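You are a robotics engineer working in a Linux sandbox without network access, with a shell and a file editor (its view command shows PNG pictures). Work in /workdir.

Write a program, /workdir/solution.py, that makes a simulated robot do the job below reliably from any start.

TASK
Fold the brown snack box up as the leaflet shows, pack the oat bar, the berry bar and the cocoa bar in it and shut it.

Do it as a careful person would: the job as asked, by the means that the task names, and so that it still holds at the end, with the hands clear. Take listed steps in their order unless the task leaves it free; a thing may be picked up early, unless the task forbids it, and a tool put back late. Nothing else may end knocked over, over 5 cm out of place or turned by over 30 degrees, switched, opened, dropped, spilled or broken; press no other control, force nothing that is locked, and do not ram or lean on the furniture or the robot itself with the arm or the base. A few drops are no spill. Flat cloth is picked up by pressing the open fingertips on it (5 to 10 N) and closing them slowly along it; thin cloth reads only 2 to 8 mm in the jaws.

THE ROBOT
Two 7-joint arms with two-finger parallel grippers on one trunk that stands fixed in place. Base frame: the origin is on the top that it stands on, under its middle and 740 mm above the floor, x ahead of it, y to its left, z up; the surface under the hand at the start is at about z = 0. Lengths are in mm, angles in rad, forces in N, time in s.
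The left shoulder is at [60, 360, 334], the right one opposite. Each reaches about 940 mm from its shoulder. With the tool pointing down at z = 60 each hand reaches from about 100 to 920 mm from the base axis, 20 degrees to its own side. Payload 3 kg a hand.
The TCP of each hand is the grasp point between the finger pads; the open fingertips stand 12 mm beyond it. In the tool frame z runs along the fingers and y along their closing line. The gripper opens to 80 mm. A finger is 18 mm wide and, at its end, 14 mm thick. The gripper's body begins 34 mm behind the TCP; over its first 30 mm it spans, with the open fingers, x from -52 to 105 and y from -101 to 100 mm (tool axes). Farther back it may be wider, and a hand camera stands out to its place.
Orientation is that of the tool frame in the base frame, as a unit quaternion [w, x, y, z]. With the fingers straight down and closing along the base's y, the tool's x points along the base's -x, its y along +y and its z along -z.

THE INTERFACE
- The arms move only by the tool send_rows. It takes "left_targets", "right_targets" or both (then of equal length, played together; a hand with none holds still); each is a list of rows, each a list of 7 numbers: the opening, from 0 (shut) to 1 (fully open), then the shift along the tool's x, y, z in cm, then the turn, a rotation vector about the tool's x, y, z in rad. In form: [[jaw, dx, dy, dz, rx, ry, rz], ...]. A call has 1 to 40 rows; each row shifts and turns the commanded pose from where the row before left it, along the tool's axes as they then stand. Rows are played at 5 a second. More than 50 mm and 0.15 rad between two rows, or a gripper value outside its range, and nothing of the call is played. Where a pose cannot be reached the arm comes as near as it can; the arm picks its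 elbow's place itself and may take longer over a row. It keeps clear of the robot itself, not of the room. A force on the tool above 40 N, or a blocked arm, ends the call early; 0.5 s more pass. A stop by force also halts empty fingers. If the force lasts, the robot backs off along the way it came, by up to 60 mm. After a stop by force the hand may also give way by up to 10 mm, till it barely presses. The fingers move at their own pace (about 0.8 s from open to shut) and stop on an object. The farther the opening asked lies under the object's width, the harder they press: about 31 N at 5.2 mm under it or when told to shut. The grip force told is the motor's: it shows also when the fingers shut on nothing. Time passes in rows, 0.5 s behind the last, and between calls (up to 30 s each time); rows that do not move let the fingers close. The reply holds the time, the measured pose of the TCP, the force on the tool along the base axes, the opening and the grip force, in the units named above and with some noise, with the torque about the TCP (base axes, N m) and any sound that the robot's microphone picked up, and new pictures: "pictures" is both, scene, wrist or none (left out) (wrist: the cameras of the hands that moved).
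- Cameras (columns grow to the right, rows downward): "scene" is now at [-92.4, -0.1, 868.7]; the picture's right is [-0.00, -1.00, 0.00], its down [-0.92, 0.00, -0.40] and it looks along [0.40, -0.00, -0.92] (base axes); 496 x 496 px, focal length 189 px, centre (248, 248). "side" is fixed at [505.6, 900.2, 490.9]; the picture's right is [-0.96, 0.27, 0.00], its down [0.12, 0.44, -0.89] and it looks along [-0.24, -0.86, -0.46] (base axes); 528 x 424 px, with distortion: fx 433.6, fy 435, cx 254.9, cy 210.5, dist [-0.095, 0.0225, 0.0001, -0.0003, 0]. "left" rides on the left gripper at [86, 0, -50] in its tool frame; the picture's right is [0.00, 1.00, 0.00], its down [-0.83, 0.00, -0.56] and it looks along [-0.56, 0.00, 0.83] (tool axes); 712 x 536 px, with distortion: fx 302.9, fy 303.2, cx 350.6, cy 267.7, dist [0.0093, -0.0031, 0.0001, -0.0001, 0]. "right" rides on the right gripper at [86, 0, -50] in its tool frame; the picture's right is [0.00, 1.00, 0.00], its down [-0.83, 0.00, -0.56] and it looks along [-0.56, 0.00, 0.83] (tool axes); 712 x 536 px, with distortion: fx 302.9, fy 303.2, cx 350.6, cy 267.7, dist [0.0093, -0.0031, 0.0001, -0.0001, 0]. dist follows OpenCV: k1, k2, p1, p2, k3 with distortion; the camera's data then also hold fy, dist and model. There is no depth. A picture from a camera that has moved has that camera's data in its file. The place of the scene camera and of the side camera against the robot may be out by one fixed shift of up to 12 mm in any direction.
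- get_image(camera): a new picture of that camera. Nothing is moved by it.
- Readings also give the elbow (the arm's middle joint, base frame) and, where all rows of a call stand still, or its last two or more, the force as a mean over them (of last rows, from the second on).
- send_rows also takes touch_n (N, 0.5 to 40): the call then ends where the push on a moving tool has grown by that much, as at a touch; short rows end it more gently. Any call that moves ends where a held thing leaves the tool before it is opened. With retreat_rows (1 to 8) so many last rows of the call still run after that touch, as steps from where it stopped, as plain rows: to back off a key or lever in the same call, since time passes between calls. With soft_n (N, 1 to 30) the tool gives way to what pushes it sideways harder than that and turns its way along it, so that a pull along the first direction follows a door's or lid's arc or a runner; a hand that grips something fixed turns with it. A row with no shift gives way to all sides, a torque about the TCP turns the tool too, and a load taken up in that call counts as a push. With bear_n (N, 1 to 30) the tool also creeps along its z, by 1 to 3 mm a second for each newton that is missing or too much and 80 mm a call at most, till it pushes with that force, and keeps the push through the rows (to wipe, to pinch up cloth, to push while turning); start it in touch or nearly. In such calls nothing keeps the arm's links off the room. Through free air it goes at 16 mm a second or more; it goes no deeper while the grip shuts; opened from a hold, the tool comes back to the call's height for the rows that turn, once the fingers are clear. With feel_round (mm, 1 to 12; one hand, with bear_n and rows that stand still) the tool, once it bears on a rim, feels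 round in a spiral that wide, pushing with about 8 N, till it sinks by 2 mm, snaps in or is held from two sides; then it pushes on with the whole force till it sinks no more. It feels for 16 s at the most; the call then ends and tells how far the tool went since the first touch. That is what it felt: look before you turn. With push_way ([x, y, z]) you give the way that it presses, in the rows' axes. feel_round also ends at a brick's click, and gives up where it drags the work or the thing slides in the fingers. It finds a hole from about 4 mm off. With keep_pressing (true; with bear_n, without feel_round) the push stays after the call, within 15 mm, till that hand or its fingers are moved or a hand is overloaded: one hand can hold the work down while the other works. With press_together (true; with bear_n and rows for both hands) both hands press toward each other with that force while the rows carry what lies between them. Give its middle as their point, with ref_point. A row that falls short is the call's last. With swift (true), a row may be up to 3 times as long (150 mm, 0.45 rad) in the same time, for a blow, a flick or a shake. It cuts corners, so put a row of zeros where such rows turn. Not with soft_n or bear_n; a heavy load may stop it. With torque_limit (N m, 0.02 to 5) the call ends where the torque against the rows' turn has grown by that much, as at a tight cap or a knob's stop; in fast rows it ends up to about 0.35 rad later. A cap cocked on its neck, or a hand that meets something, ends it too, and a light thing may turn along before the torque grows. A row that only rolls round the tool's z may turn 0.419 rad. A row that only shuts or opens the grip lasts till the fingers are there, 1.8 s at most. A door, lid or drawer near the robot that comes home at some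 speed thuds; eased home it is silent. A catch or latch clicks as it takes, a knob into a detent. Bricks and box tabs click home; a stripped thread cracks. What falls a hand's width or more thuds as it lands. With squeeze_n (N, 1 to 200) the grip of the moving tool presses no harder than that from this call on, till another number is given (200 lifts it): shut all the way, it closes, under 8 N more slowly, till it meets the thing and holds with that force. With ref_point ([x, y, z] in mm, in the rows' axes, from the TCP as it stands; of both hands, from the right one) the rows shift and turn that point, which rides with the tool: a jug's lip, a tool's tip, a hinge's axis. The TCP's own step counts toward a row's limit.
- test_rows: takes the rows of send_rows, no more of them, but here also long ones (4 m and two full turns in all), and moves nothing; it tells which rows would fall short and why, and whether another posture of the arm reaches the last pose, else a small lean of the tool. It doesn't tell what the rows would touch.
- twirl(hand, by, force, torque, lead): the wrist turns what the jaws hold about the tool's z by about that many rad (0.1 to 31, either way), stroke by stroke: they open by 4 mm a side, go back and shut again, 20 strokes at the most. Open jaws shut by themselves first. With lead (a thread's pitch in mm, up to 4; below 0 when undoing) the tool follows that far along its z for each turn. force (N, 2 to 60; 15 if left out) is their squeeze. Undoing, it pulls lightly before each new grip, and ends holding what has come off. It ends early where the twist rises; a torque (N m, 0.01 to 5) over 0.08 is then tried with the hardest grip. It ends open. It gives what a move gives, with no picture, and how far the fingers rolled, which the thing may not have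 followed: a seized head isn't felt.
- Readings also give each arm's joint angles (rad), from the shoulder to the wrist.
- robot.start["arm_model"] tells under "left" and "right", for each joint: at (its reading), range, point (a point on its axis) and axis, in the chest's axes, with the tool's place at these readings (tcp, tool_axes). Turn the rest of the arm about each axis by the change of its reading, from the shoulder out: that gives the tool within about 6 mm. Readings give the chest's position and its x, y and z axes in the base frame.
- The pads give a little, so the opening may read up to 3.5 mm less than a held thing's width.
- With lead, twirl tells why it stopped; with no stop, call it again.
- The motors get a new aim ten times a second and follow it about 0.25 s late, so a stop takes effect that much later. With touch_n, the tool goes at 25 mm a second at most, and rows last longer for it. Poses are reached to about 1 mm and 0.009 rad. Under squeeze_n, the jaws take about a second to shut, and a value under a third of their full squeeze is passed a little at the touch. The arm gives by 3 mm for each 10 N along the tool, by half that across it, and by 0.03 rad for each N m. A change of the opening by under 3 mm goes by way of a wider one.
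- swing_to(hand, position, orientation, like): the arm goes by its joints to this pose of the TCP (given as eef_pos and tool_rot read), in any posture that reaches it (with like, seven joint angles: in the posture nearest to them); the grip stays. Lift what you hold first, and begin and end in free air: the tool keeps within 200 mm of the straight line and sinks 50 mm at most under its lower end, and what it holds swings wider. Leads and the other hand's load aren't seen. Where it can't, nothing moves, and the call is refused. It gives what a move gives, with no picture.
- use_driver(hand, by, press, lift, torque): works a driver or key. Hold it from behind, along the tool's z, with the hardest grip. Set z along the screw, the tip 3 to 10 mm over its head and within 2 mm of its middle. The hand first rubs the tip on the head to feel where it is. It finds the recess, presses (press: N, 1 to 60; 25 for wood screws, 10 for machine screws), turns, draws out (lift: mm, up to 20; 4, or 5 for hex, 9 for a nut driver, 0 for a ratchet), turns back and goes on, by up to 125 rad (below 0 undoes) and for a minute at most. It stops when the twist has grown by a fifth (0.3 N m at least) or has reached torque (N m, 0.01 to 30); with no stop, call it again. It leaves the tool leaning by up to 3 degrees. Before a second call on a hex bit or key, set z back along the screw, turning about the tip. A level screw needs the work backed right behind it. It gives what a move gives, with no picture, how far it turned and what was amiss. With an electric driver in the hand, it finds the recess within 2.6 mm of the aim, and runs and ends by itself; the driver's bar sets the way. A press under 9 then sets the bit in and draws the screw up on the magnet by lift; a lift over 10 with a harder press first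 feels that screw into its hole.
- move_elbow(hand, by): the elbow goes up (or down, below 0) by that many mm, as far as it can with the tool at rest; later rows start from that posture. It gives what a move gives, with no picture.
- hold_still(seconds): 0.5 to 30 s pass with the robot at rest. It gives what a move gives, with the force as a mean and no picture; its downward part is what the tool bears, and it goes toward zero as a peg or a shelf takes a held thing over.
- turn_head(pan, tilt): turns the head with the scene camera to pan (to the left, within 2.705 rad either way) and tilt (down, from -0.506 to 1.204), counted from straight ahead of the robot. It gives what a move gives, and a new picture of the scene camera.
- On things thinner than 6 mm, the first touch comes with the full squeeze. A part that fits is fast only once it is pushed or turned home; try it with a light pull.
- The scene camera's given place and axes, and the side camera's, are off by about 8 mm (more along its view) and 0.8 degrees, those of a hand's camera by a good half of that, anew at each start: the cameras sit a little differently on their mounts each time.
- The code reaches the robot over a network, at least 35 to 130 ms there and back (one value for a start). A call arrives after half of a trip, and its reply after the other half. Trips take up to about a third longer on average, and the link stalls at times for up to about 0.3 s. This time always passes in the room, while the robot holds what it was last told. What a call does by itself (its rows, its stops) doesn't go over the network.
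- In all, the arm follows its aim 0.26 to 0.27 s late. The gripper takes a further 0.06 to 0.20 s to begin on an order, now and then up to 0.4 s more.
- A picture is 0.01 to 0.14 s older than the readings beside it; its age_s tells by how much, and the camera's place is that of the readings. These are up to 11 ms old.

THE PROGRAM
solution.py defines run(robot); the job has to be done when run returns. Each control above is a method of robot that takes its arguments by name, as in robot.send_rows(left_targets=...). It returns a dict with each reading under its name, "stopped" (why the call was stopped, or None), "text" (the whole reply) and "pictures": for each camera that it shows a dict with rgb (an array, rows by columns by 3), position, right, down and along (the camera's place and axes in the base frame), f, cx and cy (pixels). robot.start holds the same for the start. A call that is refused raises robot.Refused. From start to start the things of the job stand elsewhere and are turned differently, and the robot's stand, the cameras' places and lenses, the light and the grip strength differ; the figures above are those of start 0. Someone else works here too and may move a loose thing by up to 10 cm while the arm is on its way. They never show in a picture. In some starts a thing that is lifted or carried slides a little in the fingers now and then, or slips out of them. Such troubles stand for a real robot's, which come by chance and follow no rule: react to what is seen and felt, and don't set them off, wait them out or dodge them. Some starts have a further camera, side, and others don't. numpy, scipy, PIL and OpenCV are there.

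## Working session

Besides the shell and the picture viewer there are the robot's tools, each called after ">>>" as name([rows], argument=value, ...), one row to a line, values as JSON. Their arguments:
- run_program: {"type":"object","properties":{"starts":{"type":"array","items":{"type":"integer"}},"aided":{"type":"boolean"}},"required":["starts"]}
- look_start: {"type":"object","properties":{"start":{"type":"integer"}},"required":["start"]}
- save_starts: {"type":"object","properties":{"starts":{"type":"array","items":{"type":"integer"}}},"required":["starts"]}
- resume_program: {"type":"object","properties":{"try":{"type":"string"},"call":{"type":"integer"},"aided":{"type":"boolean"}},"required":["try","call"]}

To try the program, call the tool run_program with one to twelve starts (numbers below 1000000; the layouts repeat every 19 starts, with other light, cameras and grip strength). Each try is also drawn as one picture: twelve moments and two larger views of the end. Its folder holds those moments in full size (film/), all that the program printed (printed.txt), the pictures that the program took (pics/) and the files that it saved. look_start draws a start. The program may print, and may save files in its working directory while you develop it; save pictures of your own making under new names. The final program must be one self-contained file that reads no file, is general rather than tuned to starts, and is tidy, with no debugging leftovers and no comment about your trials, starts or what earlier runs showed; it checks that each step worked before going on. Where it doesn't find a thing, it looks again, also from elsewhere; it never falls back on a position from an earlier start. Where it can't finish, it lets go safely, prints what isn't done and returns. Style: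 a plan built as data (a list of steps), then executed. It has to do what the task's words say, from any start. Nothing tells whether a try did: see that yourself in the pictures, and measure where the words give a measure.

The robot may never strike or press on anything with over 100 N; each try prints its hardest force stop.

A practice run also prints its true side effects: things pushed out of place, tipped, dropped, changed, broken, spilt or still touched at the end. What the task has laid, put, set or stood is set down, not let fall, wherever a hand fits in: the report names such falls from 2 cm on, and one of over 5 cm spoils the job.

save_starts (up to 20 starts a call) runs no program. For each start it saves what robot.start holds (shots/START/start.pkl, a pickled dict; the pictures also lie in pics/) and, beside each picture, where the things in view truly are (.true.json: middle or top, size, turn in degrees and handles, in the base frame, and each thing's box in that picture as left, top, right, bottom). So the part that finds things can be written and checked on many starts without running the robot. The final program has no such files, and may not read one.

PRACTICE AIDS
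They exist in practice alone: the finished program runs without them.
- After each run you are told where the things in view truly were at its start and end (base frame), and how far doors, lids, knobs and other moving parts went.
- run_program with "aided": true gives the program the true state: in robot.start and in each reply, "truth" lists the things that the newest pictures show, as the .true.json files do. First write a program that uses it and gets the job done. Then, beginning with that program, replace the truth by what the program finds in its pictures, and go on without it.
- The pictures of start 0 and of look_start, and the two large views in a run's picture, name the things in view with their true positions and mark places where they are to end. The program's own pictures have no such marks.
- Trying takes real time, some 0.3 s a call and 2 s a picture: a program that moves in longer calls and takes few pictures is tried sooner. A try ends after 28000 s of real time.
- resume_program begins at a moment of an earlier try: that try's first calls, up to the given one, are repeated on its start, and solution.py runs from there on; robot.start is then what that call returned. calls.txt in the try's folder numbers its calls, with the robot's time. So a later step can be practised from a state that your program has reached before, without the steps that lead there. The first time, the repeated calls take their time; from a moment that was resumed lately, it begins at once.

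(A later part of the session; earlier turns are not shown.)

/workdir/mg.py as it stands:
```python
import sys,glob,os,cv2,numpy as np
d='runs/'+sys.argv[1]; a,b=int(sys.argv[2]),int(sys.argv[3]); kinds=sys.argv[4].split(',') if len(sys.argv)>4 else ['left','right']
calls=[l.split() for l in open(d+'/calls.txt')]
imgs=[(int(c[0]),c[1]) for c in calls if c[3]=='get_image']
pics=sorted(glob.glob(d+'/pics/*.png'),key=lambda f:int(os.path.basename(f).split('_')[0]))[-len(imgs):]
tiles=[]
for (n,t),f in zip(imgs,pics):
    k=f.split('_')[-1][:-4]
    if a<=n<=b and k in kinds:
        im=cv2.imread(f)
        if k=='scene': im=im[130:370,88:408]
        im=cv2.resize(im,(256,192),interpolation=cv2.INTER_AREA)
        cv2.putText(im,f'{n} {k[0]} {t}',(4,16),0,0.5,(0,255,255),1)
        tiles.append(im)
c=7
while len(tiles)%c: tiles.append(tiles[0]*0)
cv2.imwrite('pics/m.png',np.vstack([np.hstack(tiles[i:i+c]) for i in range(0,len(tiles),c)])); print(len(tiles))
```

>>> run_program(starts=[159,160,161,162,163,164,165,166,167,168,169,170])

```text
start 159: the program ran to its end; ended at 1183 s after 728 calls; force stops 0; side effects: none; picture: runs/120_start159/film.png
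truly, at the start (base frame, mm): brown snack box middle [89.0, -167.0, 2.0], turned 177.0 degrees; oat bar middle [234.0, 219.0, 10.0], turned -88.0 degrees; brown snack box inside top [89.0, -169.0, 3.0], turned 177.0 degrees; berry bar middle [334.0, 353.0, 10.0], turned 170.0 degrees; cocoa bar middle [393.0, -564.0, 10.0], turned -126.0 degrees; leaflet middle [405.0, -145.0, 133.0], turned -94.0 degrees; brown snack box left lid wing middle [177.0, -400.0, 2.0], turned to 0.0 degrees (shut 90.0, open 0.0); brown snack box left back ear middle [193.0, -287.0, 2.0], turned to 0.0 degrees (shut 90.0, open 0.0); charging chart middle [761.0, -150.0, 133.0], turned 90.0 degrees; battery pack middle [500.0, 170.0, 13.0], turned -168.0 degrees; brown snack box left side middle [199.0, -173.0, 2.0], turned to 0.0 degrees (shut 90.0, open 0.0); brown snack box lid middle [77.0, -392.0, 2.0], turned to 0.0 degrees (shut 90.0, open 0.0); brown snack box back wall middle [83.0, -282.0, 2.0], turned to -0.0 degrees (shut 90.0, open 0.0); brown snack box lid flap middle [72.0, -497.0, 2.0], turned to 0.0 degrees (shut 90.0, open 0.0); brown snack box left front ear middle [206.0, -56.0, 2.0], turned to -0.0 degrees (shut 90.0, open 0.0)
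truly, at the end (base frame, mm): brown snack box middle [190.0, 36.0, 2.0], turned -180.0 degrees; oat bar middle [192.0, -26.0, 13.0], turned -179.0 degrees; brown snack box inside top [190.0, 34.0, 3.0], turned -180.0 degrees; berry bar middle [191.0, 11.0, 13.0], turned -179.0 degrees; cocoa bar middle [191.0, 70.0, 13.0], turned 1.0 degrees; leaflet middle [408.0, -149.0, 133.0], turned -94.0 degrees; espresso lid middle [114.0, 682.0, 7.0], turned 27.0 degrees
truly, parts that move: brown snack box left lid wing turns from 90 (shut) to 0 (open) degrees: 0 at the start, 0 to 158.3 on the way, 93.4 at the end; brown snack box left back ear turns from 90 (shut) to 0 (open) degrees: 0 at the start, -6.3 to 157 on the way, 89.4 at the end; brown snack box left side turns from 90 (shut) to 0 (open) degrees: 0 at the start, 0 to 137.5 on the way, 89.4 at the end; brown snack box lid turns from 90 (shut) to 0 (open) degrees: 0 at the start, -1.9 to 92.6 on the way, 92.6 at the end; brown snack box back wall turns from 90 (shut) to 0 (open) degrees: -0 at the start, -0.2 to 90.5 on the way, 87.3 at the end; brown snack box lid flap turns from 90 (shut) to 0 (open) degrees: 0 at the start, 0 to 107.7 on the way, 87 at the end; brown snack box left front ear turns from 90 (shut) to 0 (open) degrees: -0 at the start, -6.3 to 158.9 on the way, 89.6 at the end; brown snack box front wall turns from 90 (shut) to 0 (open) degrees: -0 at the start, -0.1 to 91.1 on the way, 89.4 at the end

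start 160: the program ran to its end; ended at 1208 s after 754 calls; force stops 0; side effects: none; picture: runs/120_start160/film.png
truly, at the start (base frame, mm): brown snack box middle [180.0, -29.0, 2.0], turned -177.0 degrees; oat bar middle [523.0, 417.0, 10.0], turned -24.0 degrees; brown snack box inside top [180.0, -30.0, 3.0], turned -177.0 degrees; berry bar middle [302.0, 453.0, 10.0], turned 119.0 degrees; cocoa bar middle [376.0, -563.0, 10.0], turned -75.0 degrees; charging chart middle [761.0, -50.0, 133.0], turned 90.0 degrees; battery pack middle [500.0, 270.0, 13.0], turned -168.0 degrees; leaflet middle [415.0, -79.0, 133.0], turned -89.0 degrees; brown snack box left back ear middle [297.0, -137.0, 2.0], turned to 0.0 degrees (shut 90.0, open 0.0); battery pack middle [960.0, -360.0, 28.0], turned 90.0 degrees
truly, at the end (base frame, mm): brown snack box middle [209.0, 39.0, 2.0], turned 180.0 degrees; oat bar middle [208.0, -24.0, 13.0], turned 0.0 degrees; brown snack box inside top [209.0, 38.0, 3.0], turned 180.0 degrees; berry bar middle [210.0, 13.0, 13.0], turned -180.0 degrees; cocoa bar middle [209.0, 75.0, 13.0], turned 0.0 degrees; leaflet middle [415.0, -74.0, 133.0], turned -89.0 degrees
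truly, parts that move: brown snack box left back ear turns from 90 (shut) to 0 (open) degrees: 0 at the start, -10.9 to 156.2 on the way, 89.4 at the end; brown snack box lid flap turns from 90 (shut) to 0 (open) degrees: 0 at the start, 0 to 108 on the way, 86.9 at the end; brown snack box left lid wing turns from 90 (shut) to 0 (open) degrees: 0 at the start, 0 to 159.3 on the way, 94.2 at the end; brown snack box lid turns from 90 (shut) to 0 (open) degrees: 0 at the start, -1.9 to 92.7 on the way, 92.7 at the end; brown snack box left side turns from 90 (shut) to 0 (open) degrees: 0 at the start, 0 to 139.7 on the way, 89.6 at the end; brown snack box left front ear turns from 90 (shut) to 0 (open) degrees: -0 at the start, -10.9 to 166.4 on the way, 89.6 at the end; brown snack box back wall turns from 90 (shut) to 0 (open) degrees: -0 at the start, -0.4 to 90.5 on the way, 87.3 at the end; brown snack box front wall turns from 90 (shut) to 0 (open) degrees: -0 at the start, -0 to 90.6 on the way, 89.4 at the end

start 161: the program ran to its end; ended at 1116 s after 714 calls; force stops 2, the hardest at 40 N; side effects: none; picture: runs/120_start161/film.png
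truly, at the start (base frame, mm): brown snack box middle [210.0, -82.0, 2.0], turned -180.0 degrees; oat bar middle [459.0, 350.0, 10.0], turned -89.0 degrees; brown snack box inside top [210.0, -84.0, 3.0], turned -180.0 degrees; berry bar middle [221.0, 282.0, 10.0], turned 43.0 degrees; cocoa bar middle [351.0, -557.0, 10.0], turned -51.0 degrees; leaflet middle [450.0, -187.0, 133.0], turned -89.0 degrees; battery pack middle [500.0, 170.0, 13.0], turned -168.0 degrees; charging chart middle [761.0, -150.0, 133.0], turned 90.0 degrees; brown snack box left lid wing middle [311.0, -310.0, 2.0], turned to 0.0 degrees (shut 90.0, open 0.0); battery pack middle [960.0, 160.0, 28.0], turned 90.0 degrees; brown snack box left back ear middle [320.0, -196.0, 2.0], turned to 0.0 degrees (shut 90.0, open 0.0); battery pack middle [960.0, 50.0, 28.0], turned 90.0 degrees
truly, at the end (base frame, mm): brown snack box middle [241.0, 45.0, 2.0], turned -180.0 degrees; oat bar middle [241.0, -20.0, 13.0], turned -180.0 degrees; brown snack box inside top [241.0, 43.0, 3.0], turned -180.0 degrees; berry bar middle [244.0, 18.0, 13.0], turned 0.0 degrees; cocoa bar middle [244.0, 82.0, 13.0], turned 0.0 degrees; leaflet middle [452.0, -186.0, 133.0], turned -89.0 degrees; espresso lid middle [114.0, 682.0, 7.0], turned 27.0 degrees
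truly, parts that move: brown snack box left lid wing turns from 90 (shut) to 0 (open) degrees: 0 at the start, 0 to 159.7 on the way, 94.3 at the end; brown snack box left back ear turns from 90 (shut) to 0 (open) degrees: 0 at the start, -14.2 to 156.8 on the way, 89.4 at the end; brown snack box lid flap turns from 90 (shut) to 0 (open) degrees: 0 at the start, 0 to 109.3 on the way, 87 at the end; brown snack box lid turns from 90 (shut) to 0 (open) degrees: 0 at the start, -1.9 to 92.6 on the way, 92.6 at the end; brown snack box back wall turns from 90 (shut) to 0 (open) degrees: -0 at the start, -0.1 to 90.5 on the way, 87.3 at the end; brown snack box right lid wing turns from 90 (shut) to 0 (open) degrees: 0 at the start, 0 to 152.6 on the way, 90.1 at the end; brown snack box left side turns from 90 (shut) to 0 (open) degrees: 0 at the start, 0 to 141.3 on the way, 89.6 at the end; brown snack box left front ear turns from 90 (shut) to 0 (open) degrees: -0 at the start, -14.2 to 164.5 on the way, 89.6 at the end

start 162: the program ran to its end; ended at 1162 s after 740 calls; force stops 0; side effects: none; picture: runs/120_start162/film.png
truly, at the start (base frame, mm): brown snack box middle [217.0, 30.0, 2.0], turned -166.0 degrees; oat bar middle [255.0, 363.0, 10.0], turned 72.0 degrees; brown snack box inside top [218.0, 28.0, 3.0], turned -166.0 degrees; berry bar middle [217.0, 560.0, 10.0], turned 34.0 degrees; cocoa bar middle [477.0, -320.0, 10.0], turned -60.0 degrees; leaflet middle [462.0, 45.0, 133.0], turned -83.0 degrees; charging chart middle [761.0, 50.0, 133.0], turned 90.0 degrees; battery pack middle [500.0, 370.0, 13.0], turned -168.0 degrees; brown snack box left back ear middle [351.0, -55.0, 2.0], turned to 0.0 degrees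 (shut 90.0, open 0.0); brown snack box left side middle [324.0, 56.0, 2.0], turned to 0.0 degrees (shut 90.0, open 0.0); brown snack box left lid wing middle [369.0, -168.0, 2.0], turned to 0.0 degrees (shut 90.0, open 0.0); brown snack box left front ear middle [296.0, 170.0, 2.0], turned to -0.0 degrees (shut 90.0, open 0.0); brown snack box back wall middle [245.0, -82.0, 2.0], turned to -0.0 degrees (shut 90.0, open 0.0)
truly, at the end (base frame, mm): brown snack box middle [236.0, 40.0, 2.0], turned 180.0 degrees; oat bar middle [235.0, -24.0, 13.0], turned 0.0 degrees; brown snack box inside top [236.0, 38.0, 3.0], turned 180.0 degrees; berry bar middle [234.0, 12.0, 13.0], turned 0.0 degrees; cocoa bar middle [240.0, 74.0, 13.0], turned 0.0 degrees
truly, parts that move: brown snack box left back ear turns from 90 (shut) to 0 (open) degrees: 0 at the start, -11.7 to 155.5 on the way, 89.4 at the end; brown snack box left side turns from 90 (shut) to 0 (open) degrees: 0 at the start, 0 to 140.1 on the way, 89.1 at the end; brown snack box left lid wing turns from 90 (shut) to 0 (open) degrees: 0 at the start, 0 to 155.3 on the way, 91.5 at the end; brown snack box left front ear turns from 90 (shut) to 0 (open) degrees: -0 at the start, -11.7 to 166.2 on the way, 89.6 at the end; brown snack box back wall turns from 90 (shut) to 0 (open) degrees: -0 at the start, -0.2 to 90.5 on the way, 87.2 at the end; brown snack box lid flap turns from 90 (shut) to 0 (open) degrees: 0 at the start, 0 to 108.7 on the way, 87.5 at the end; brown snack box lid turns from 90 (shut) to 0 (open) degrees: 0 at the start, -1.9 to 92 on the way, 92 at the end; brown snack box right lid wing turns from 90 (shut) to 0 (open) degrees: 0 at the start, 0 to 152.9 on the way, 90.3 at the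 end

start 163: the program ran to its end; ended at 1170 s after 709 calls; force stops 0; side effects: none; picture: runs/120_start163/film.png
truly, at the start (base frame, mm): brown snack box middle [141.0, 140.0, 2.0], turned 174.0 degrees; oat bar middle [505.0, 546.0, 10.0], turned 57.0 degrees; brown snack box inside top [141.0, 139.0, 3.0], turned 174.0 degrees; berry bar middle [324.0, 508.0, 10.0], turned -12.0 degrees; cocoa bar middle [488.0, -316.0, 10.0], turned -10.0 degrees; battery pack middle [500.0, 370.0, 13.0], turned -168.0 degrees; leaflet middle [478.0, 29.0, 133.0], turned -81.0 degrees; charging chart middle [761.0, 50.0, 133.0], turned 90.0 degrees; brown snack box left front ear middle [263.0, 245.0, 2.0], turned to -0.0 degrees (shut 90.0, open 0.0); brown snack box inner wall middle [159.0, 308.0, 2.0], turned to 0.0 degrees (shut 90.0, open 0.0); brown snack box wall top middle [157.0, 282.0, 2.0], turned to -0.0 degrees (shut 90.0, open 0.0); brown snack box front wall middle [154.0, 255.0, 2.0], turned to -0.0 degrees (shut 90.0, open 0.0)
truly, at the end (base frame, mm): brown snack box middle [246.0, 41.0, 2.0], turned -180.0 degrees; oat bar middle [244.0, -23.0, 13.0], turned 0.0 degrees; brown snack box inside top [246.0, 39.0, 3.0], turned -180.0 degrees; berry bar middle [245.0, 14.0, 13.0], turned -180.0 degrees; cocoa bar middle [244.0, 75.0, 13.0], turned 0.0 degrees
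truly, parts that move: brown snack box left front ear turns from 90 (shut) to 0 (open) degrees: -0 at the start, -9.9 to 155.6 on the way, 89.6 at the end; brown snack box inner wall turns from 90 (shut) to 0 (open) degrees: 0 at the start, 0 to 116 on the way, 98.2 at the end; brown snack box wall top turns from 90 (shut) to 0 (open) degrees: -0 at the start, -0.3 to 85.4 on the way, 80.8 at the end; brown snack box front wall turns from 90 (shut) to 0 (open) degrees: -0 at the start, -0 to 90.6 on the way, 89.5 at the end; brown snack box left back ear turns from 90 (shut) to 0 (open) degrees: 0 at the start, -9.9 to 156.1 on the way, 89.4 at the end; brown snack box left side turns from 90 (shut) to 0 (open) degrees: 0 at the start, 0 to 139.3 on the way, 89.1 at the end; brown snack box left lid wing turns from 90 (shut) to 0 (open) degrees: 0 at the start, 0 to 159.5 on the way, 94.2 at the end; brown snack box back wall turns from 90 (shut) to 0 (open) degrees: -0 at the start, -0.8 to 90.5 on the way, 87.2 at the end

start 164: the program ran to its end; ended at 1107 s after 700 calls; force stops 0; side effects: none; picture: runs/120_start164/film.png
truly, at the start (base frame, mm): brown snack box middle [181.0, -109.0, 2.0], turned 155.0 degrees; oat bar middle [337.0, 218.0, 10.0], turned -174.0 degrees; brown snack box inside top [181.0, -110.0, 3.0], turned 155.0 degrees; berry bar middle [489.0, 379.0, 10.0], turned 145.0 degrees; cocoa bar middle [535.0, -484.0, 10.0], turned 95.0 degrees; leaflet middle [493.0, -141.0, 133.0], turned -95.0 degrees; battery pack middle [500.0, 220.0, 13.0], turned -168.0 degrees; brown snack box left side middle [282.0, -154.0, 2.0], turned to 0.0 degrees (shut 90.0, open 0.0); brown snack box left front ear middle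 [330.0, -48.0, 2.0], turned to -0.0 degrees (shut 90.0, open 0.0); charging chart middle [761.0, -100.0, 133.0], turned 90.0 degrees; brown snack box left back ear middle [234.0, -259.0, 2.0], turned to 0.0 degrees (shut 90.0, open 0.0); battery pack middle [960.0, 210.0, 28.0], turned 90.0 degrees; battery pack middle [960.0, 100.0, 28.0], turned 90.0 degrees; brown snack box left lid wing middle [178.0, -358.0, 2.0], turned to 0.0 degrees (shut 90.0, open 0.0); brown snack box front wall middle [229.0, -4.0, 2.0], turned to -0.0 degrees (shut 90.0, open 0.0); brown snack box wall top middle [240.0, 21.0, 2.0], turned to -0.0 degrees (shut 90.0, open 0.0)
truly, at the end (base frame, mm): brown snack box middle [278.0, 40.0, 2.0], turned -180.0 degrees; oat bar middle [280.0, -25.0, 13.0], turned -180.0 degrees; brown snack box inside top [278.0, 39.0, 3.0], turned -180.0 degrees; berry bar middle [277.0, 13.0, 13.0], turned -180.0 degrees; cocoa bar middle [276.0, 74.0, 13.0], turned -180.0 degrees; leaflet middle [493.0, -139.0, 133.0], turned -94.0 degrees
truly, parts that move: brown snack box left side turns from 90 (shut) to 0 (open) degrees: 0 at the start, 0 to 141.4 on the way, 89.5 at the end; brown snack box left front ear turns from 90 (shut) to 0 (open) degrees: -0 at the start, -14.5 to 157 on the way, 89.6 at the end; brown snack box left back ear turns from 90 (shut) to 0 (open) degrees: 0 at the start, -14.5 to 155 on the way, 89.4 at the end; brown snack box left lid wing turns from 90 (shut) to 0 (open) degrees: 0 at the start, 0 to 159.1 on the way, 93.8 at the end; brown snack box front wall turns from 90 (shut) to 0 (open) degrees: -0 at the start, -0.1 to 90.6 on the way, 89.4 at the end; brown snack box wall top turns from 90 (shut) to 0 (open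) degrees: -0 at the start, -0.3 to 97.2 on the way, 85.5 at the end; brown snack box back wall turns from 90 (shut) to 0 (open) degrees: -0 at the start, -0.5 to 90.5 on the way, 87.3 at the end; brown snack box inner wall turns from 90 (shut) to 0 (open) degrees: 0 at the start, -1.6 to 108.6 on the way, 93.6 at the end

start 165: the program ran to its end; ended at 1097 s after 687 calls; force stops 0; side effects: none; picture: runs/120_start165/film.png
truly, at the start (base frame, mm): brown snack box middle [48.0, -175.0, 2.0], turned 160.0 degrees; oat bar middle [362.0, 394.0, 10.0], turned 178.0 degrees; brown snack box inside top [47.0, -176.0, 3.0], turned 160.0 degrees; berry bar middle [344.0, 257.0, 10.0], turned 106.0 degrees; cocoa bar middle [466.0, -472.0, 10.0], turned -109.0 degrees; battery pack middle [450.0, 220.0, 13.0], turned -168.0 degrees; charging chart middle [711.0, -100.0, 133.0], turned 90.0 degrees; leaflet middle [383.0, -141.0, 133.0], turned -97.0 degrees
truly, at the end (base frame, mm): brown snack box middle [161.0, 44.0, 2.0], turned -180.0 degrees; oat bar middle [159.0, -20.0, 13.0], turned -180.0 degrees; brown snack box inside top [161.0, 43.0, 3.0], turned -180.0 degrees; berry bar middle [157.0, 20.0, 13.0], turned 0.0 degrees; cocoa bar middle [160.0, 80.0, 13.0], turned 0.0 degrees; leaflet middle [382.0, -142.0, 133.0], turned -96.0 degrees
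truly, parts that move: brown snack box left back ear turns from 90 (shut) to 0 (open) degrees: 0 at the start, -11.5 to 157.7 on the way, 89.4 at the end; brown snack box left side turns from 90 (shut) to 0 (open) degrees: 0 at the start, 0 to 140 on the way, 89.3 at the end; brown snack box left front ear turns from 90 (shut) to 0 (open) degrees: -0 at the start, -11.5 to 167.6 on the way, 89.6 at the end; brown snack box inner wall turns from 90 (shut) to 0 (open) degrees: 0 at the start, 0 to 107.9 on the way, 94.5 at the end; brown snack box wall top turns from 90 (shut) to 0 (open) degrees: -0 at the start, -0.1 to 96.8 on the way, 84.6 at the end; brown snack box front wall turns from 90 (shut) to 0 (open) degrees: -0 at the start, -0 to 90.6 on the way, 89.4 at the end; brown snack box back wall turns from 90 (shut) to 0 (open) degrees: -0 at the start, -0.1 to 90.5 on the way, 87.3 at the end; brown snack box right side turns from 90 (shut) to 0 (open) degrees: 0 at the start, 0 to 138.7 on the way, 89.4 at the end

start 166: the program ran to its end; ended at 1215 s after 735 calls; force stops 0; side effects: none; picture: runs/120_start166/film.png
truly, at the start (base frame, mm): brown snack box middle [56.0, 173.0, 2.0], turned 179.0 degrees; oat bar middle [236.0, 418.0, 10.0], turned 35.0 degrees; brown snack box inside top [56.0, 171.0, 3.0], turned 179.0 degrees; berry bar middle [380.0, 563.0, 10.0], turned -178.0 degrees; cocoa bar middle [337.0, -258.0, 10.0], turned -166.0 degrees; leaflet middle [434.0, 100.0, 133.0], turned -92.0 degrees; battery pack middle [450.0, 420.0, 13.0], turned -168.0 degrees; brown snack box left back ear middle [164.0, 56.0, 2.0], turned to 0.0 degrees (shut 90.0, open 0.0); charging chart middle [711.0, 100.0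, 133.0], turned 90.0 degrees; brown snack box left lid wing middle [152.0, -57.0, 2.0], turned to 0.0 degrees (shut 90.0, open 0.0); brown snack box left side middle [167.0, 171.0, 2.0], turned to 0.0 degrees (shut 90.0, open 0.0); brown snack box left front ear middle [169.0, 288.0, 2.0], turned to -0.0 degrees (shut 90.0, open 0.0); brown snack box back wall middle [54.0, 58.0, 2.0], turned to -0.0 degrees (shut 90.0, open 0.0); brown snack box lid middle [52.0, -52.0, 2.0], turned to 0.0 degrees (shut 90.0, open 0.0)
truly, at the end (base frame, mm): brown snack box middle [225.0, 42.0, 2.0], turned -180.0 degrees; oat bar middle [225.0, -24.0, 13.0], turned 0.0 degrees; berry bar middle [225.0, 12.0, 13.0], turned -180.0 degrees; battery pack middle [450.0, 420.0, 13.0], turned -168.0 degrees
truly, parts that move: brown snack box left back ear turns from 90 (shut) to 0 (open) degrees: 0 at the start, -9.4 to 156.5 on the way, 89.4 at the end; brown snack box left lid wing turns from 90 (shut) to 0 (open) degrees: 0 at the start, -0.1 to 158.2 on the way, 93.4 at the end; brown snack box left side turns from 90 (shut) to 0 (open) degrees: 0 at the start, 0 to 139 on the way, 89.2 at the end; brown snack box left front ear turns from 90 (shut) to 0 (open) degrees: -0 at the start, -9.4 to 156 on the way, 89.6 at the end; brown snack box back wall turns from 90 (shut) to 0 (open) degrees: -0 at the start, -0.3 to 90.5 on the way, 87.3 at the end; brown snack box lid turns from 90 (shut) to 0 (open) degrees: 0 at the start, -1.9 to 92.2 on the way, 92.2 at the end; brown snack box lid flap turns from 90 (shut) to 0 (open) degrees: 0 at the start, 0 to 106.6 on the way, 87.3 at the end; brown snack box right lid wing turns from 90 (shut) to 0 (open) degrees: 0 at the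 start, 0 to 154.6 on the way, 91.4 at the end

start 167: the program ran to its end; ended at 1168 s after 715 calls; force stops 1, the hardest at 40 N; side effects: none; picture: runs/120_start167/film.png
truly, at the start (base frame, mm): brown snack box middle [100.0, 163.0, 2.0], turned -172.0 degrees; oat bar middle [273.0, 382.0, 10.0], turned 169.0 degrees; brown snack box inside top [100.0, 161.0, 3.0], turned -172.0 degrees; berry bar middle [458.0, 561.0, 10.0], turned 162.0 degrees; cocoa bar middle [313.0, -249.0, 10.0], turned 32.0 degrees; charging chart middle [711.0, 100.0, 133.0], turned 90.0 degrees; leaflet middle [430.0, 77.0, 133.0], turned -93.0 degrees; battery pack middle [450.0, 420.0, 13.0], turned -168.0 degrees
truly, at the end (base frame, mm): brown snack box middle [218.0, 42.0, 2.0], turned 180.0 degrees; oat bar middle [219.0, -23.0, 13.0], turned -1.0 degrees; brown snack box inside top [218.0, 40.0, 3.0], turned 180.0 degrees; berry bar middle [218.0, 14.0, 13.0], turned -1.0 degrees; cocoa bar middle [218.0, 77.0, 13.0], turned 179.0 degrees; battery pack middle [450.0, 420.0, 13.0], turned -168.0 degrees
truly, parts that move: brown snack box left back ear turns from 90 (shut) to 0 (open) degrees: 0 at the start, -11.4 to 157 on the way, 89.4 at the end; brown snack box left lid wing turns from 90 (shut) to 0 (open) degrees: 0 at the start, 0 to 156.1 on the way, 92.2 at the end; brown snack box left side turns from 90 (shut) to 0 (open) degrees: 0 at the start, 0 to 140 on the way, 89.2 at the end; brown snack box back wall turns from 90 (shut) to 0 (open) degrees: -0 at the start, -0.2 to 90.5 on the way, 87.3 at the end; brown snack box left front ear turns from 90 (shut) to 0 (open) degrees: -0 at the start, -11.5 to 154.6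 on the way, 89.6 at the end; brown snack box lid turns from 90 (shut) to 0 (open) degrees: 0 at the start, -1.8 to 92.6 on the way, 92.6 at the end; brown snack box front wall turns from 90 (shut) to 0 (open) degrees: -0 at the start, -0 to 90.6 on the way, 89.4 at the end; brown snack box wall top turns from 90 (shut) to 0 (open) degrees: -0 at the start, -0.3 to 97.1 on the way, 84.9 at the end

start 168: the program ran to its end; ended at 1290 s after 806 calls; force stops 0; side effects: none; picture: runs/120_start168/film.png
truly, at the start (base frame, mm): brown snack box middle [43.0, 179.0, 2.0], turned 160.0 degrees; oat bar middle [280.0, 367.0, 10.0], turned 89.0 degrees; brown snack box inside top [43.0, 178.0, 3.0], turned 160.0 degrees; berry bar middle [333.0, 580.0, 10.0], turned -128.0 degrees; cocoa bar middle [455.0, -292.0, 10.0], turned -162.0 degrees; charging chart middle [711.0, 100.0, 133.0], turned 90.0 degrees; leaflet middle [366.0, 21.0, 133.0], turned -87.0 degrees; battery pack middle [450.0, 420.0, 13.0], turned -168.0 degrees; brown snack box left front ear middle [187.0, 251.0, 2.0], turned to -0.0 degrees (shut 90.0, open 0.0); brown snack box inner wall middle [102.0, 337.0, 2.0], turned to 0.0 degrees (shut 90.0, open 0.0)
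truly, at the end (base frame, mm): brown snack box middle [152.0, 38.0, 2.0], turned -179.0 degrees; oat bar middle [155.0, -27.0, 13.0], turned 0.0 degrees; brown snack box inside top [152.0, 36.0, 3.0], turned -179.0 degrees; berry bar middle [153.0, 12.0, 13.0], turned -179.0 degrees; cocoa bar middle [151.0, 73.0, 13.0], turned 1.0 degrees; battery pack middle [450.0, 420.0, 13.0], turned -168.0 degrees
truly, parts that move: brown snack box left front ear turns from 90 (shut) to 0 (open) degrees: -0 at the start, -10.6 to 168.1 on the way, 89.6 at the end; brown snack box inner wall turns from 90 (shut) to 0 (open) degrees: 0 at the start, 0 to 109.2 on the way, 92.5 at the end; brown snack box left side turns from 90 (shut) to 0 (open) degrees: 0 at the start, -0.1 to 139.6 on the way, 89.2 at the end; brown snack box left back ear turns from 90 (shut) to 0 (open) degrees: 0 at the start, -10.6 to 157.2 on the way, 89.4 at the end; brown snack box left lid wing turns from 90 (shut) to 0 (open) degrees: 0 at the start, 0 to 159.9 on the way, 94.6 at the end; brown snack box back wall turns from 90 (shut) to 0 (open) degrees: -0 at the start, -0.5 to 90.5 on the way, 87.3 at the end; brown snack box front wall turns from 90 (shut) to 0 (open) degrees: -0 at the start, -0.1 to 90.6 on the way, 89.4 at the end; brown snack box right side turns from 90 (shut) to 0 (open) degrees: 0 at the start, 0 to 139.3 on the way, 89.1 at the end

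start 169: the program ran to its end; ended at 1195 s after 779 calls; force stops 1, the hardest at 40 N; side effects: none; picture: runs/120_start169/film.png
truly, at the start (base frame, mm): brown snack box middle [126.0, -176.0, 2.0], turned -156.0 degrees; oat bar middle [363.0, 330.0, 10.0], turned -176.0 degrees; brown snack box inside top [126.0, -178.0, 3.0], turned -156.0 degrees; berry bar middle [510.0, 294.0, 10.0], turned 3.0 degrees; cocoa bar middle [325.0, -330.0, 13.0], turned 108.0 degrees; leaflet middle [503.0, -212.0, 133.0], turned -86.0 degrees; battery pack middle [500.0, 170.0, 13.0], turned -168.0 degrees; charging chart middle [761.0, -150.0, 133.0], turned 90.0 degrees; brown snack box left lid wing middle [311.0, -344.0, 2.0], turned to -0.0 degrees (shut 90.0, open 0.0); battery pack middle [960.0, 160.0, 28.0], turned 90.0 degrees; battery pack middle [960.0, 50.0, 28.0], turned 90.0 degrees; brown snack box left back ear middle [273.0, -236.0, 2.0], turned to 0.0 degrees (shut 90.0, open 0.0); brown snack box lid flap middle [261.0, -478.0, 2.0], turned to 0.0 degrees (shut 90.0, open 0.0); brown snack box lid middle [218.0, -382.0, 2.0], turned to 0.0 degrees (shut 90.0, open 0.0)
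truly, at the end (base frame, mm): brown snack box middle [290.0, 43.0, 2.0], turned 180.0 degrees; oat bar middle [287.0, -21.0, 13.0], turned -180.0 degrees; brown snack box inside top [290.0, 41.0, 3.0], turned 180.0 degrees; berry bar middle [291.0, 17.0, 13.0], turned 1.0 degrees; cocoa bar middle [292.0, 79.0, 13.0], turned 180.0 degrees; leaflet middle [504.0, -212.0, 133.0], turned -86.0 degrees
truly, parts that move: brown snack box left lid wing turns from 90 (shut) to 0 (open) degrees: -0 at the start, -0 to 160.7 on the way, 94.9 at the end; brown snack box left back ear turns from 90 (shut) to 0 (open) degrees: 0 at the start, -10.7 to 157.3 on the way, 89.4 at the end; brown snack box lid flap turns from 90 (shut) to 0 (open) degrees: 0 at the start, 0 to 104.9 on the way, 87.1 at the end; brown snack box lid turns from 90 (shut) to 0 (open) degrees: 0 at the start, -1.9 to 92.5 on the way, 92.4 at the end; brown snack box back wall turns from 90 (shut) to 0 (open) degrees: -0 at the start, -0.1 to 90.5 on the way, 87.3 at the end; brown snack box right lid wing turns from 90 (shut) to 0 (open) degrees: 0 at the start, 0 to 155.6 on the way, 91.9 at the end; brown snack box left side turns from 90 (shut) to 0 (open) degrees: 0 at the start, -0.1 to 139.6 on the way, 89.6 at the end; brown snack box left front ear turns from 90 (shut) to 0 (open) degrees: 0 at the start, -10.7 to 155.1 on the way, 89.6 at the end

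start 170: the program ran to its end; ended at 1044 s after 657 calls; force stops 0; side effects: none; picture: runs/120_start170/film.png
truly, at the start (base frame, mm): brown snack box middle [229.0, -226.0, 2.0], turned -170.0 degrees; oat bar middle [322.0, 287.0, 10.0], turned -15.0 degrees; brown snack box inside top [230.0, -227.0, 3.0], turned -170.0 degrees; berry bar middle [162.0, 143.0, 10.0], turned -146.0 degrees; cocoa bar middle [504.0, -468.0, 10.0], turned -179.0 degrees; battery pack middle [500.0, 170.0, 13.0], turned -168.0 degrees; leaflet middle [514.0, -160.0, 133.0], turned -90.0 degrees; charging chart middle [761.0, -150.0, 133.0], turned 90.0 degrees; brown snack box left lid wing middle [368.0, -433.0, 2.0], turned to 0.0 degrees (shut 90.0, open 0.0); brown snack box left back ear middle [357.0, -320.0, 2.0], turned to 0.0 degrees (shut 90.0, open 0.0); brown snack box lid middle [268.0, -448.0, 2.0], turned to 0.0 degrees (shut 90.0, open 0.0); brown snack box lid flap middle [287.0, -552.0, 2.0], turned to 0.0 degrees (shut 90.0, open 0.0); battery pack middle [960.0, 50.0, 28.0], turned 90.0 degrees; battery pack middle [960.0, 160.0, 28.0], turned 90.0 degrees; brown snack box back wall middle [249.0, -339.0, 2.0], turned to -0.0 degrees (shut 90.0, open 0.0); brown snack box left side middle [338.0, -207.0, 2.0], turned to 0.0 degrees (shut 90.0, open 0.0)
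truly, at the end (base frame, mm): brown snack box middle [319.0, 40.0, 2.0], turned 179.0 degrees; oat bar middle [318.0, -24.0, 13.0], turned -2.0 degrees; brown snack box inside top [319.0, 38.0, 3.0], turned 179.0 degrees; berry bar middle [321.0, 15.0, 13.0], turned 179.0 degrees; leaflet middle [514.0, -160.0, 133.0], turned -90.0 degrees
truly, parts that move: brown snack box left lid wing turns from 90 (shut) to 0 (open) degrees: 0 at the start, 0 to 158 on the way, 93.4 at the end; brown snack box left back ear turns from 90 (shut) to 0 (open) degrees: 0 at the start, -12.6 to 156 on the way, 89.4 at the end; brown snack box lid turns from 90 (shut) to 0 (open) degrees: 0 at the start, -1.8 to 91.8 on the way, 91.8 at the end; brown snack box lid flap turns from 90 (shut) to 0 (open) degrees: 0 at the start, 0 to 106.4 on the way, 87.6 at the end; brown snack box back wall turns from 90 (shut) to 0 (open) degrees: -0 at the start, -0.1 to 90.5 on the way, 87.2 at the end; brown snack box left side turns from 90 (shut) to 0 (open) degrees: 0 at the start, 0 to 140.6 on the way, 89.6 at the end; brown snack box right lid wing turns from 90 (shut) to 0 (open) degrees: 0 at the start, 0 to 154.7 on the way, 91.5 at the end; brown snack box right back ear turns from 90 (shut) to 0 (open) degrees: 0 at the start, -40.7 to 155.6 on the way, 89.4 at the end
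```

```bash
cd /workdir; cmp solution.py old/c12/solution_b.py && echo "solution = b"; for d in runs/120_start*; do echo "$d printed: [$(cat $d/printed.txt 2>/dev/null)]"; done; cat endv.py; cat slips.py; python endv.py 120
```

```text
solution = b
runs/120_start159 printed: []
runs/120_start160 printed: []
runs/120_start161 printed: []
runs/120_start162 printed: []
runs/120_start163 printed: []
runs/120_start164 printed: []
runs/120_start165 printed: []
runs/120_start166 printed: []
runs/120_start167 printed: []
runs/120_start168 printed: []
runs/120_start169 printed: []
runs/120_start170 printed: []
import sys,glob,os,cv2,numpy as np
tiles=[]
for d in sorted(glob.glob(f'runs/{sys.argv[1]}_start*')):
    calls=[l.split() for l in open(d+'/calls.txt')]
    imgs=[int(c[0]) for c in calls if c[3]=='get_image']
    pics=sorted(glob.glob(d+'/pics/*.png'),key=lambda f:int(os.path.basename(f).split('_')[0]))
    pics=pics[-len(imgs):]
    hs=max(int(c[0]) for c in calls if c[3]=='hold_still')
    before=[k for k,n in enumerate(imgs) if n<hs]
    # last single picture before shutting = check of the third bar
    single=[k for k in before if imgs[k]-1 not in imgs and imgs[k]+1 not in imgs]
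    for k in (single[-1],before[-1]+1):
        im=cv2.resize(cv2.imread(pics[k]),(320,241),interpolation=cv2.INTER_AREA)
        cv2.putText(im,d.split('start')[1],(4,18),0,0.6,(0,255,255),2)
        tiles.append(im)
while len(tiles)%6: tiles.append(tiles[0]*0)
cv2.imwrite(f'pics/end{sys.argv[1]}.png',np.vstack([np.hstack(tiles[i:i+6]) for i in range(0,len(tiles),6)]))
import sys,glob,os,cv2,numpy as np,re
for d in sorted(glob.glob('runs/114_start*')+glob.glob('runs/115_start*')):
    calls=[l.split() for l in open(d+'/calls.txt')]
    s=''.join({'get_image':'g','send_rows':'r','swing_to':'s','hold_still':'h'}[c[3]] for c in calls)
    t=[float(c[1]) for c in calls]
    hs=[(k+1,round(t[k]-t[k-1],1),s[max(0,k-12):k+4]) for k in range(len(s)) if s[k]=='h']
    odd=[h for h in hs if re.search('s[^h]{0,7}h',h[2]) or re.search('g[^h]{0,4}h',h[2])]
    print(d[-8:],len(hs),odd)
```

View /workdir/pics/end120.png

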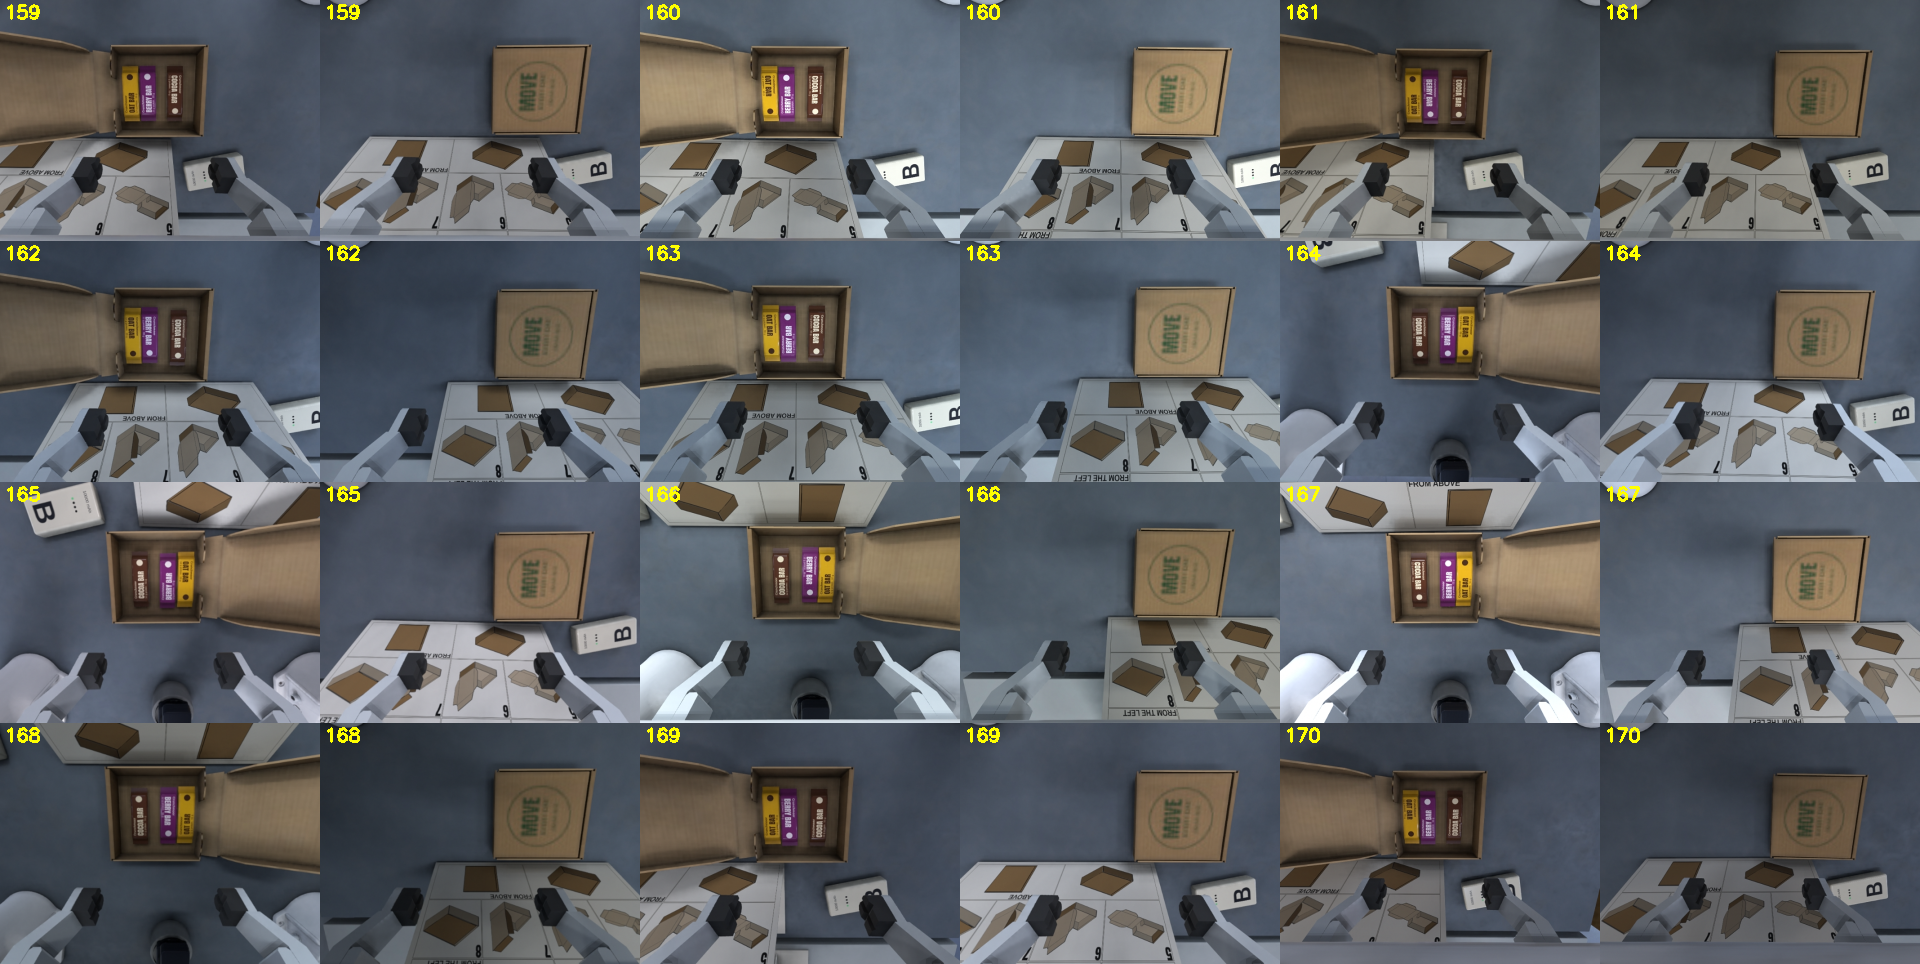

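```bash
cd /workdir && sed -i "s#glob.glob('runs/114_start\*')+glob.glob('runs/115_start\*')#glob.glob(f'runs/{sys.argv[1]}_start*')#" slips.py && python slips.py 120; echo; python slips.py 114;  python slips.py 115
```

```text
start159 13 [(216, 1.6, 'ggrssggrrrrrhrrr'), (238, 1.6, 'srsssggrrrrrhrrr'), (299, 1.6, 'rssssggrrrrrhrrr'), (435, 10.6, 'grrrrrgsgrrrhrrr')]
start160 16 [(155, 1.6, 'ggrssggrrrrrhrrr'), (216, 1.6, 'rsrssggrrrrrhrrr'), (374, 10.6, 'grrrrrgsgrrrhrrr'), (569, 1.6, 'gggrssgrrrrshrrr'), (589, 1.6, 'gggrssgrrrrshrrr'), (607, 1.6, 'gsgggrssgrrrhrrr')]
start161 12 [(216, 1.6, 'ggrssggrrrrrhrrr'), (278, 1.6, 'rsrssggrrrrrhrrr'), (422, 10.6, 'rrrrrgrsgrrrhrrr')]
start162 13 [(240, 1.6, 'srsssggrrrrrhrrr'), (302, 1.6, 'rssssggrrrrrhrrr'), (414, 10.5, 'grrrrrgsgrrrhrrr'), (615, 1.5, 'sgsgggrsgrrrhrrs')]
start163 12 [(185, 1.6, 'ggrssggrrrrrhrrr'), (208, 1.6, 'srsssggrrrrrhrrr'), (246, 1.6, 'rsrssggrrrrrhrrr'), (269, 1.6, 'rssssggrrrrrhrrr'), (379, 10.7, 'grrrrrgsgrrrhrrr')]
start164 13 [(203, 1.6, 'srsssggrrrrrhrrr'), (241, 1.6, 'rsrssggrrrrrhrrr'), (264, 1.5, 'rssssggrrrrrhrrr'), (400, 10.6, 'grrrrrgsgrrrhrrr')]
start165 12 [(182, 1.5, 'ggrssggrrrrrhrrr'), (240, 1.5, 'rssssggrrrrrhrrr'), (363, 10.5, 'rrrrrgrsgrrrhrrr')]
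start166 13 [(209, 1.6, 'ggrssggrrrrrhrrr'), (288, 1.6, 'rssssggrrrrrhrrr'), (420, 10.6, 'grrrrrgsgrrrhrrr')]
start167 12 [(221, 1.5, 'ggrssggrrrrrhrrr'), (283, 1.6, 'rsrssggrrrrrhrrr'), (405, 10.6, 'grrrrrgsgrrrhrrr')]
start168 12 [(305, 1.7, 'ggrssggrrrrrhrrr'), (390, 1.6, 'rssssggrrrrrhrrr'), (486, 10.6, 'grrrrrgsgrrrhrrr')]
start169 12 [(307, 1.6, 'srsssggrrrrrhrrr'), (344, 1.6, 'rsrssggrrrrrhrrr'), (367, 1.6, 'rssssggrrrrrhrrr'), (473, 10.6, 'grrrrrgsgrrrhrrr')]
start170 12 [(188, 1.5, 'ggrssggrrrrrhrrr'), (210, 1.5, 'srsssggrrrrrhrrr'), (367, 10.6, 'rrrrrgrsgrrrhrrr')]

start120 13 [(66, 1.6, 'gggrssrgrrrrhrrs'), (227, 1.6, 'ggrssggrrrrrhrrr'), (306, 1.6, 'rssssggrrrrrhrrr'), (432, 10.6, 'rrrrrgrsgrrrhrrr')]
start121 12 [(217, 1.6, 'ggrssggrrrrrhrrr'), (239, 1.6, 'srsssggrrrrrhrrr'), (277, 1.5, 'rsrssggrrrrrhrrr'), (300, 1.6, 'rssssggrrrrrhrrr'), (409, 10.5, 'grrrrrgsgrrrhrrr')]
start122 12 [(188, 1.6, 'ggrssggrrrrrhrrr'), (369, 10.6, 'grrrrrgsgrrrhrrr')]
start123 12 [(190, 1.6, 'ggrssggrrrrrhrrr'), (212, 1.6, 'srsssggrrrrrhrrr'), (382, 10.7, 'rrrrrgrsgrrrhrrr')]
start124 13 [(222, 1.6, 'ggrssggrrrrrhrrr'), (309, 1.6, 'rssssggrrrrrhrrr'), (443, 10.6, 'grrrrrgsgrrrhrrr')]
start126 12 [(244, 1.6, 'rsrssggrrrrrhrrr'), (378, 10.5, 'grrrrrgsgrrrhrrr')]
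start128 13 [(248, 1.6, 'rssrsggrrrrrhrrr'), (327, 1.6, 'rssssggrrrrrhrrr'), (436, 10.5, 'rrrrrggsgrrrhrrr'), (618, 1.5, 'sgggrsgrrrrshrsr')]
start129 12 [(241, 1.7, 'rssrsggrrrrrhrrr'), (263, 1.7, 'srsssggrrrrrhrrr'), (324, 1.6, 'rssssggrrrrrhrrr'), (422, 10.7, 'grrrrrgsgrrrhrrr')]
start130 12 [(378, 1.6, 'grsssggrrrrrhrrr'), (415, 1.6, 'rsrssggrrrrrhrrr'), (438, 1.6, 'rssssggrrrrrhrrr'), (549, 10.6, 'grrrrrgsgrrrhrrr')]
start131 13 [(220, 1.6, 'ggrssggrrrrrhrrr'), (251, 1.6, 'grsssggrrrrrhrrr'), (312, 1.7, 'rssssggrrrrrhrrr'), (443, 10.7, 'grrrrrgsgrrrhrrr')]
start132 12 [(186, 1.5, 'ggrssggrrrrrhrrr'), (367, 10.6, 'grrrrrgsgrrrhrrr')]
start133 12 [(295, 1.5, 'ggrssggrrrrrhrrr'), (317, 1.6, 'srsssggrrrrrhrrr'), (477, 10.6, 'rrrrggrsgrrrhrrr')]
start134 14 [(266, 1.7, 'rsrssggrrrrrhrrr'), (289, 1.6, 'rssssggrrrrrhrrr'), (414, 10.6, 'grrrrrgsgrrrhrrr'), (670, 1.6, 'gsgggrsgrrrrhrrs')]
start135 13 [(221, 1.6, 'ggrssggrrrrrhrrr'), (243, 1.6, 'srsssggrrrrrhrrr'), (281, 1.6, 'rsrssggrrrrrhrrr'), (304, 1.6, 'rssssggrrrrrhrrr'), (412, 10.8, 'grrrrrgsgrrrhrrr'), (529, 10.6, 'rrrrrsggrrrrhrrs'), (605, 1.6, 'rgsgggrsgrrrhrrs')]
start136 13 [(271, 1.6, 'rsrssggrrrrrhrrr'), (430, 10.5, 'rrrrrggsgrrrhrrr')]
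start137 14 [(176, 1.6, 'ggrssggrrrrrhrrr'), (383, 10.6, 'grrrrrgsgrrrhrrr'), (606, 1.6, 'sgsgggrsgrrrhrrs')]
start138 13 [(238, 1.6, 'srsrsggrrrrrhrrr'), (299, 1.5, 'rsrssggrrrrrhrrr'), (446, 10.6, 'grrrrrgsgrrrhrrr')]
start144 12 [(374, 10.6, 'rrrrggrsgrrrhrrr')]
start146 12 [(180, 1.8, 'ggrssggrrrrrhrrr'), (241, 1.6, 'rsrssggrrrrrhrrr'), (382, 10.7, 'grrrrrgsgrrrhrrr')]
start147 12 [(235, 1.6, 'srsrsggrrrrrhrrr'), (259, 1.5, 'srsssggrrrrrhrrr'), (315, 1.5, 'rssssggrrrrrhrrr'), (422, 10.5, 'grrrrrgsgrrrhrrr')]
start148 12 [(223, 1.6, 'ggrssggrrrrrhrrr'), (245, 1.6, 'srsssggrrrrrhrrr'), (284, 1.6, 'rsrssggrrrrrhrrr'), (307, 1.5, 'rssssggrrrrrhrrr'), (442, 10.5, 'grrrrrgsgrrrhrrr')]
start149 12 [(306, 1.6, 'ggrssggrrrrrhrrr'), (328, 1.6, 'srsssggrrrrrhrrr'), (503, 10.5, 'grrrrrgsgrrrhrrr')]
start151 12 [(219, 1.6, 'srsrsggrrrrrhrrr'), (241, 1.5, 'srsssggrrrrrhrrr'), (279, 1.5, 'rsrssggrrrrrhrrr'), (303, 1.6, 'rssssggrrrrrhrrr'), (409, 10.5, 'grrrrrgsgrrrhrrr')]
```

```bash
cd /workdir && python mg.py 120_start160 550 660 left,right,scene && cp pics/m.png pics/m160.png && python mg.py 120_start162 600 650 left,right,scene && cp pics/m.png pics/m162.png; sed -n 560,612p runs/120_start160/calls.txt | awk '{printf "%s:%s:%s  ",$1,$2,substr($4,1,5)}'; echo; sed -n 606,622p runs/120_start162/calls.txt | awk '{printf "%s:%s:%s  ",$1,$2,substr($4,1,5)}'
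```

```text
35
14
560:921.7:send_  561:925.0:swing  562:927.6:swing  563:927.6:get_i  564:929.6:send_  565:931.8:send_  566:933.4:send_  567:934.6:send_  568:936.5:swing  569:938.1:hold_  570:939.5:send_  571:940.2:send_  572:941.5:send_  573:944.6:swing  574:944.7:get_i  575:944.8:get_i  576:947.3:swing  577:947.4:get_i  578:947.5:get_i  579:947.7:get_i  580:952.2:send_  581:955.5:swing  582:958.0:swing  583:958.1:get_i  584:959.9:send_  585:962.1:send_  586:963.9:send_  587:965.1:send_  588:967.5:swing  589:969.1:hold_  590:970.3:send_  591:971.1:send_  592:972.4:send_  593:975.6:swing  594:975.6:get_i  595:975.8:get_i  596:978.3:swing  597:978.4:get_i  598:978.5:get_i  599:978.7:get_i  600:984.1:send_  601:986.8:swing  602:989.3:swing  603:989.4:get_i  604:990.6:send_  605:992.7:send_  606:995.5:send_  607:997.1:hold_  608:998.5:send_  609:999.5:send_  610:1000.8:send_  611:1004.0:swing  612:1004.1:get_i  
606:971.9:get_i  607:972.0:get_i  608:972.2:get_i  609:977.4:send_  610:979.6:swing  611:979.7:get_i  612:980.8:send_  613:982.9:send_  614:985.7:send_  615:987.2:hold_  616:988.6:send_  617:989.6:send_  618:992.0:swing  619:993.2:send_  620:995.8:swing  621:995.9:get_i  622:996.0:get_i  
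```

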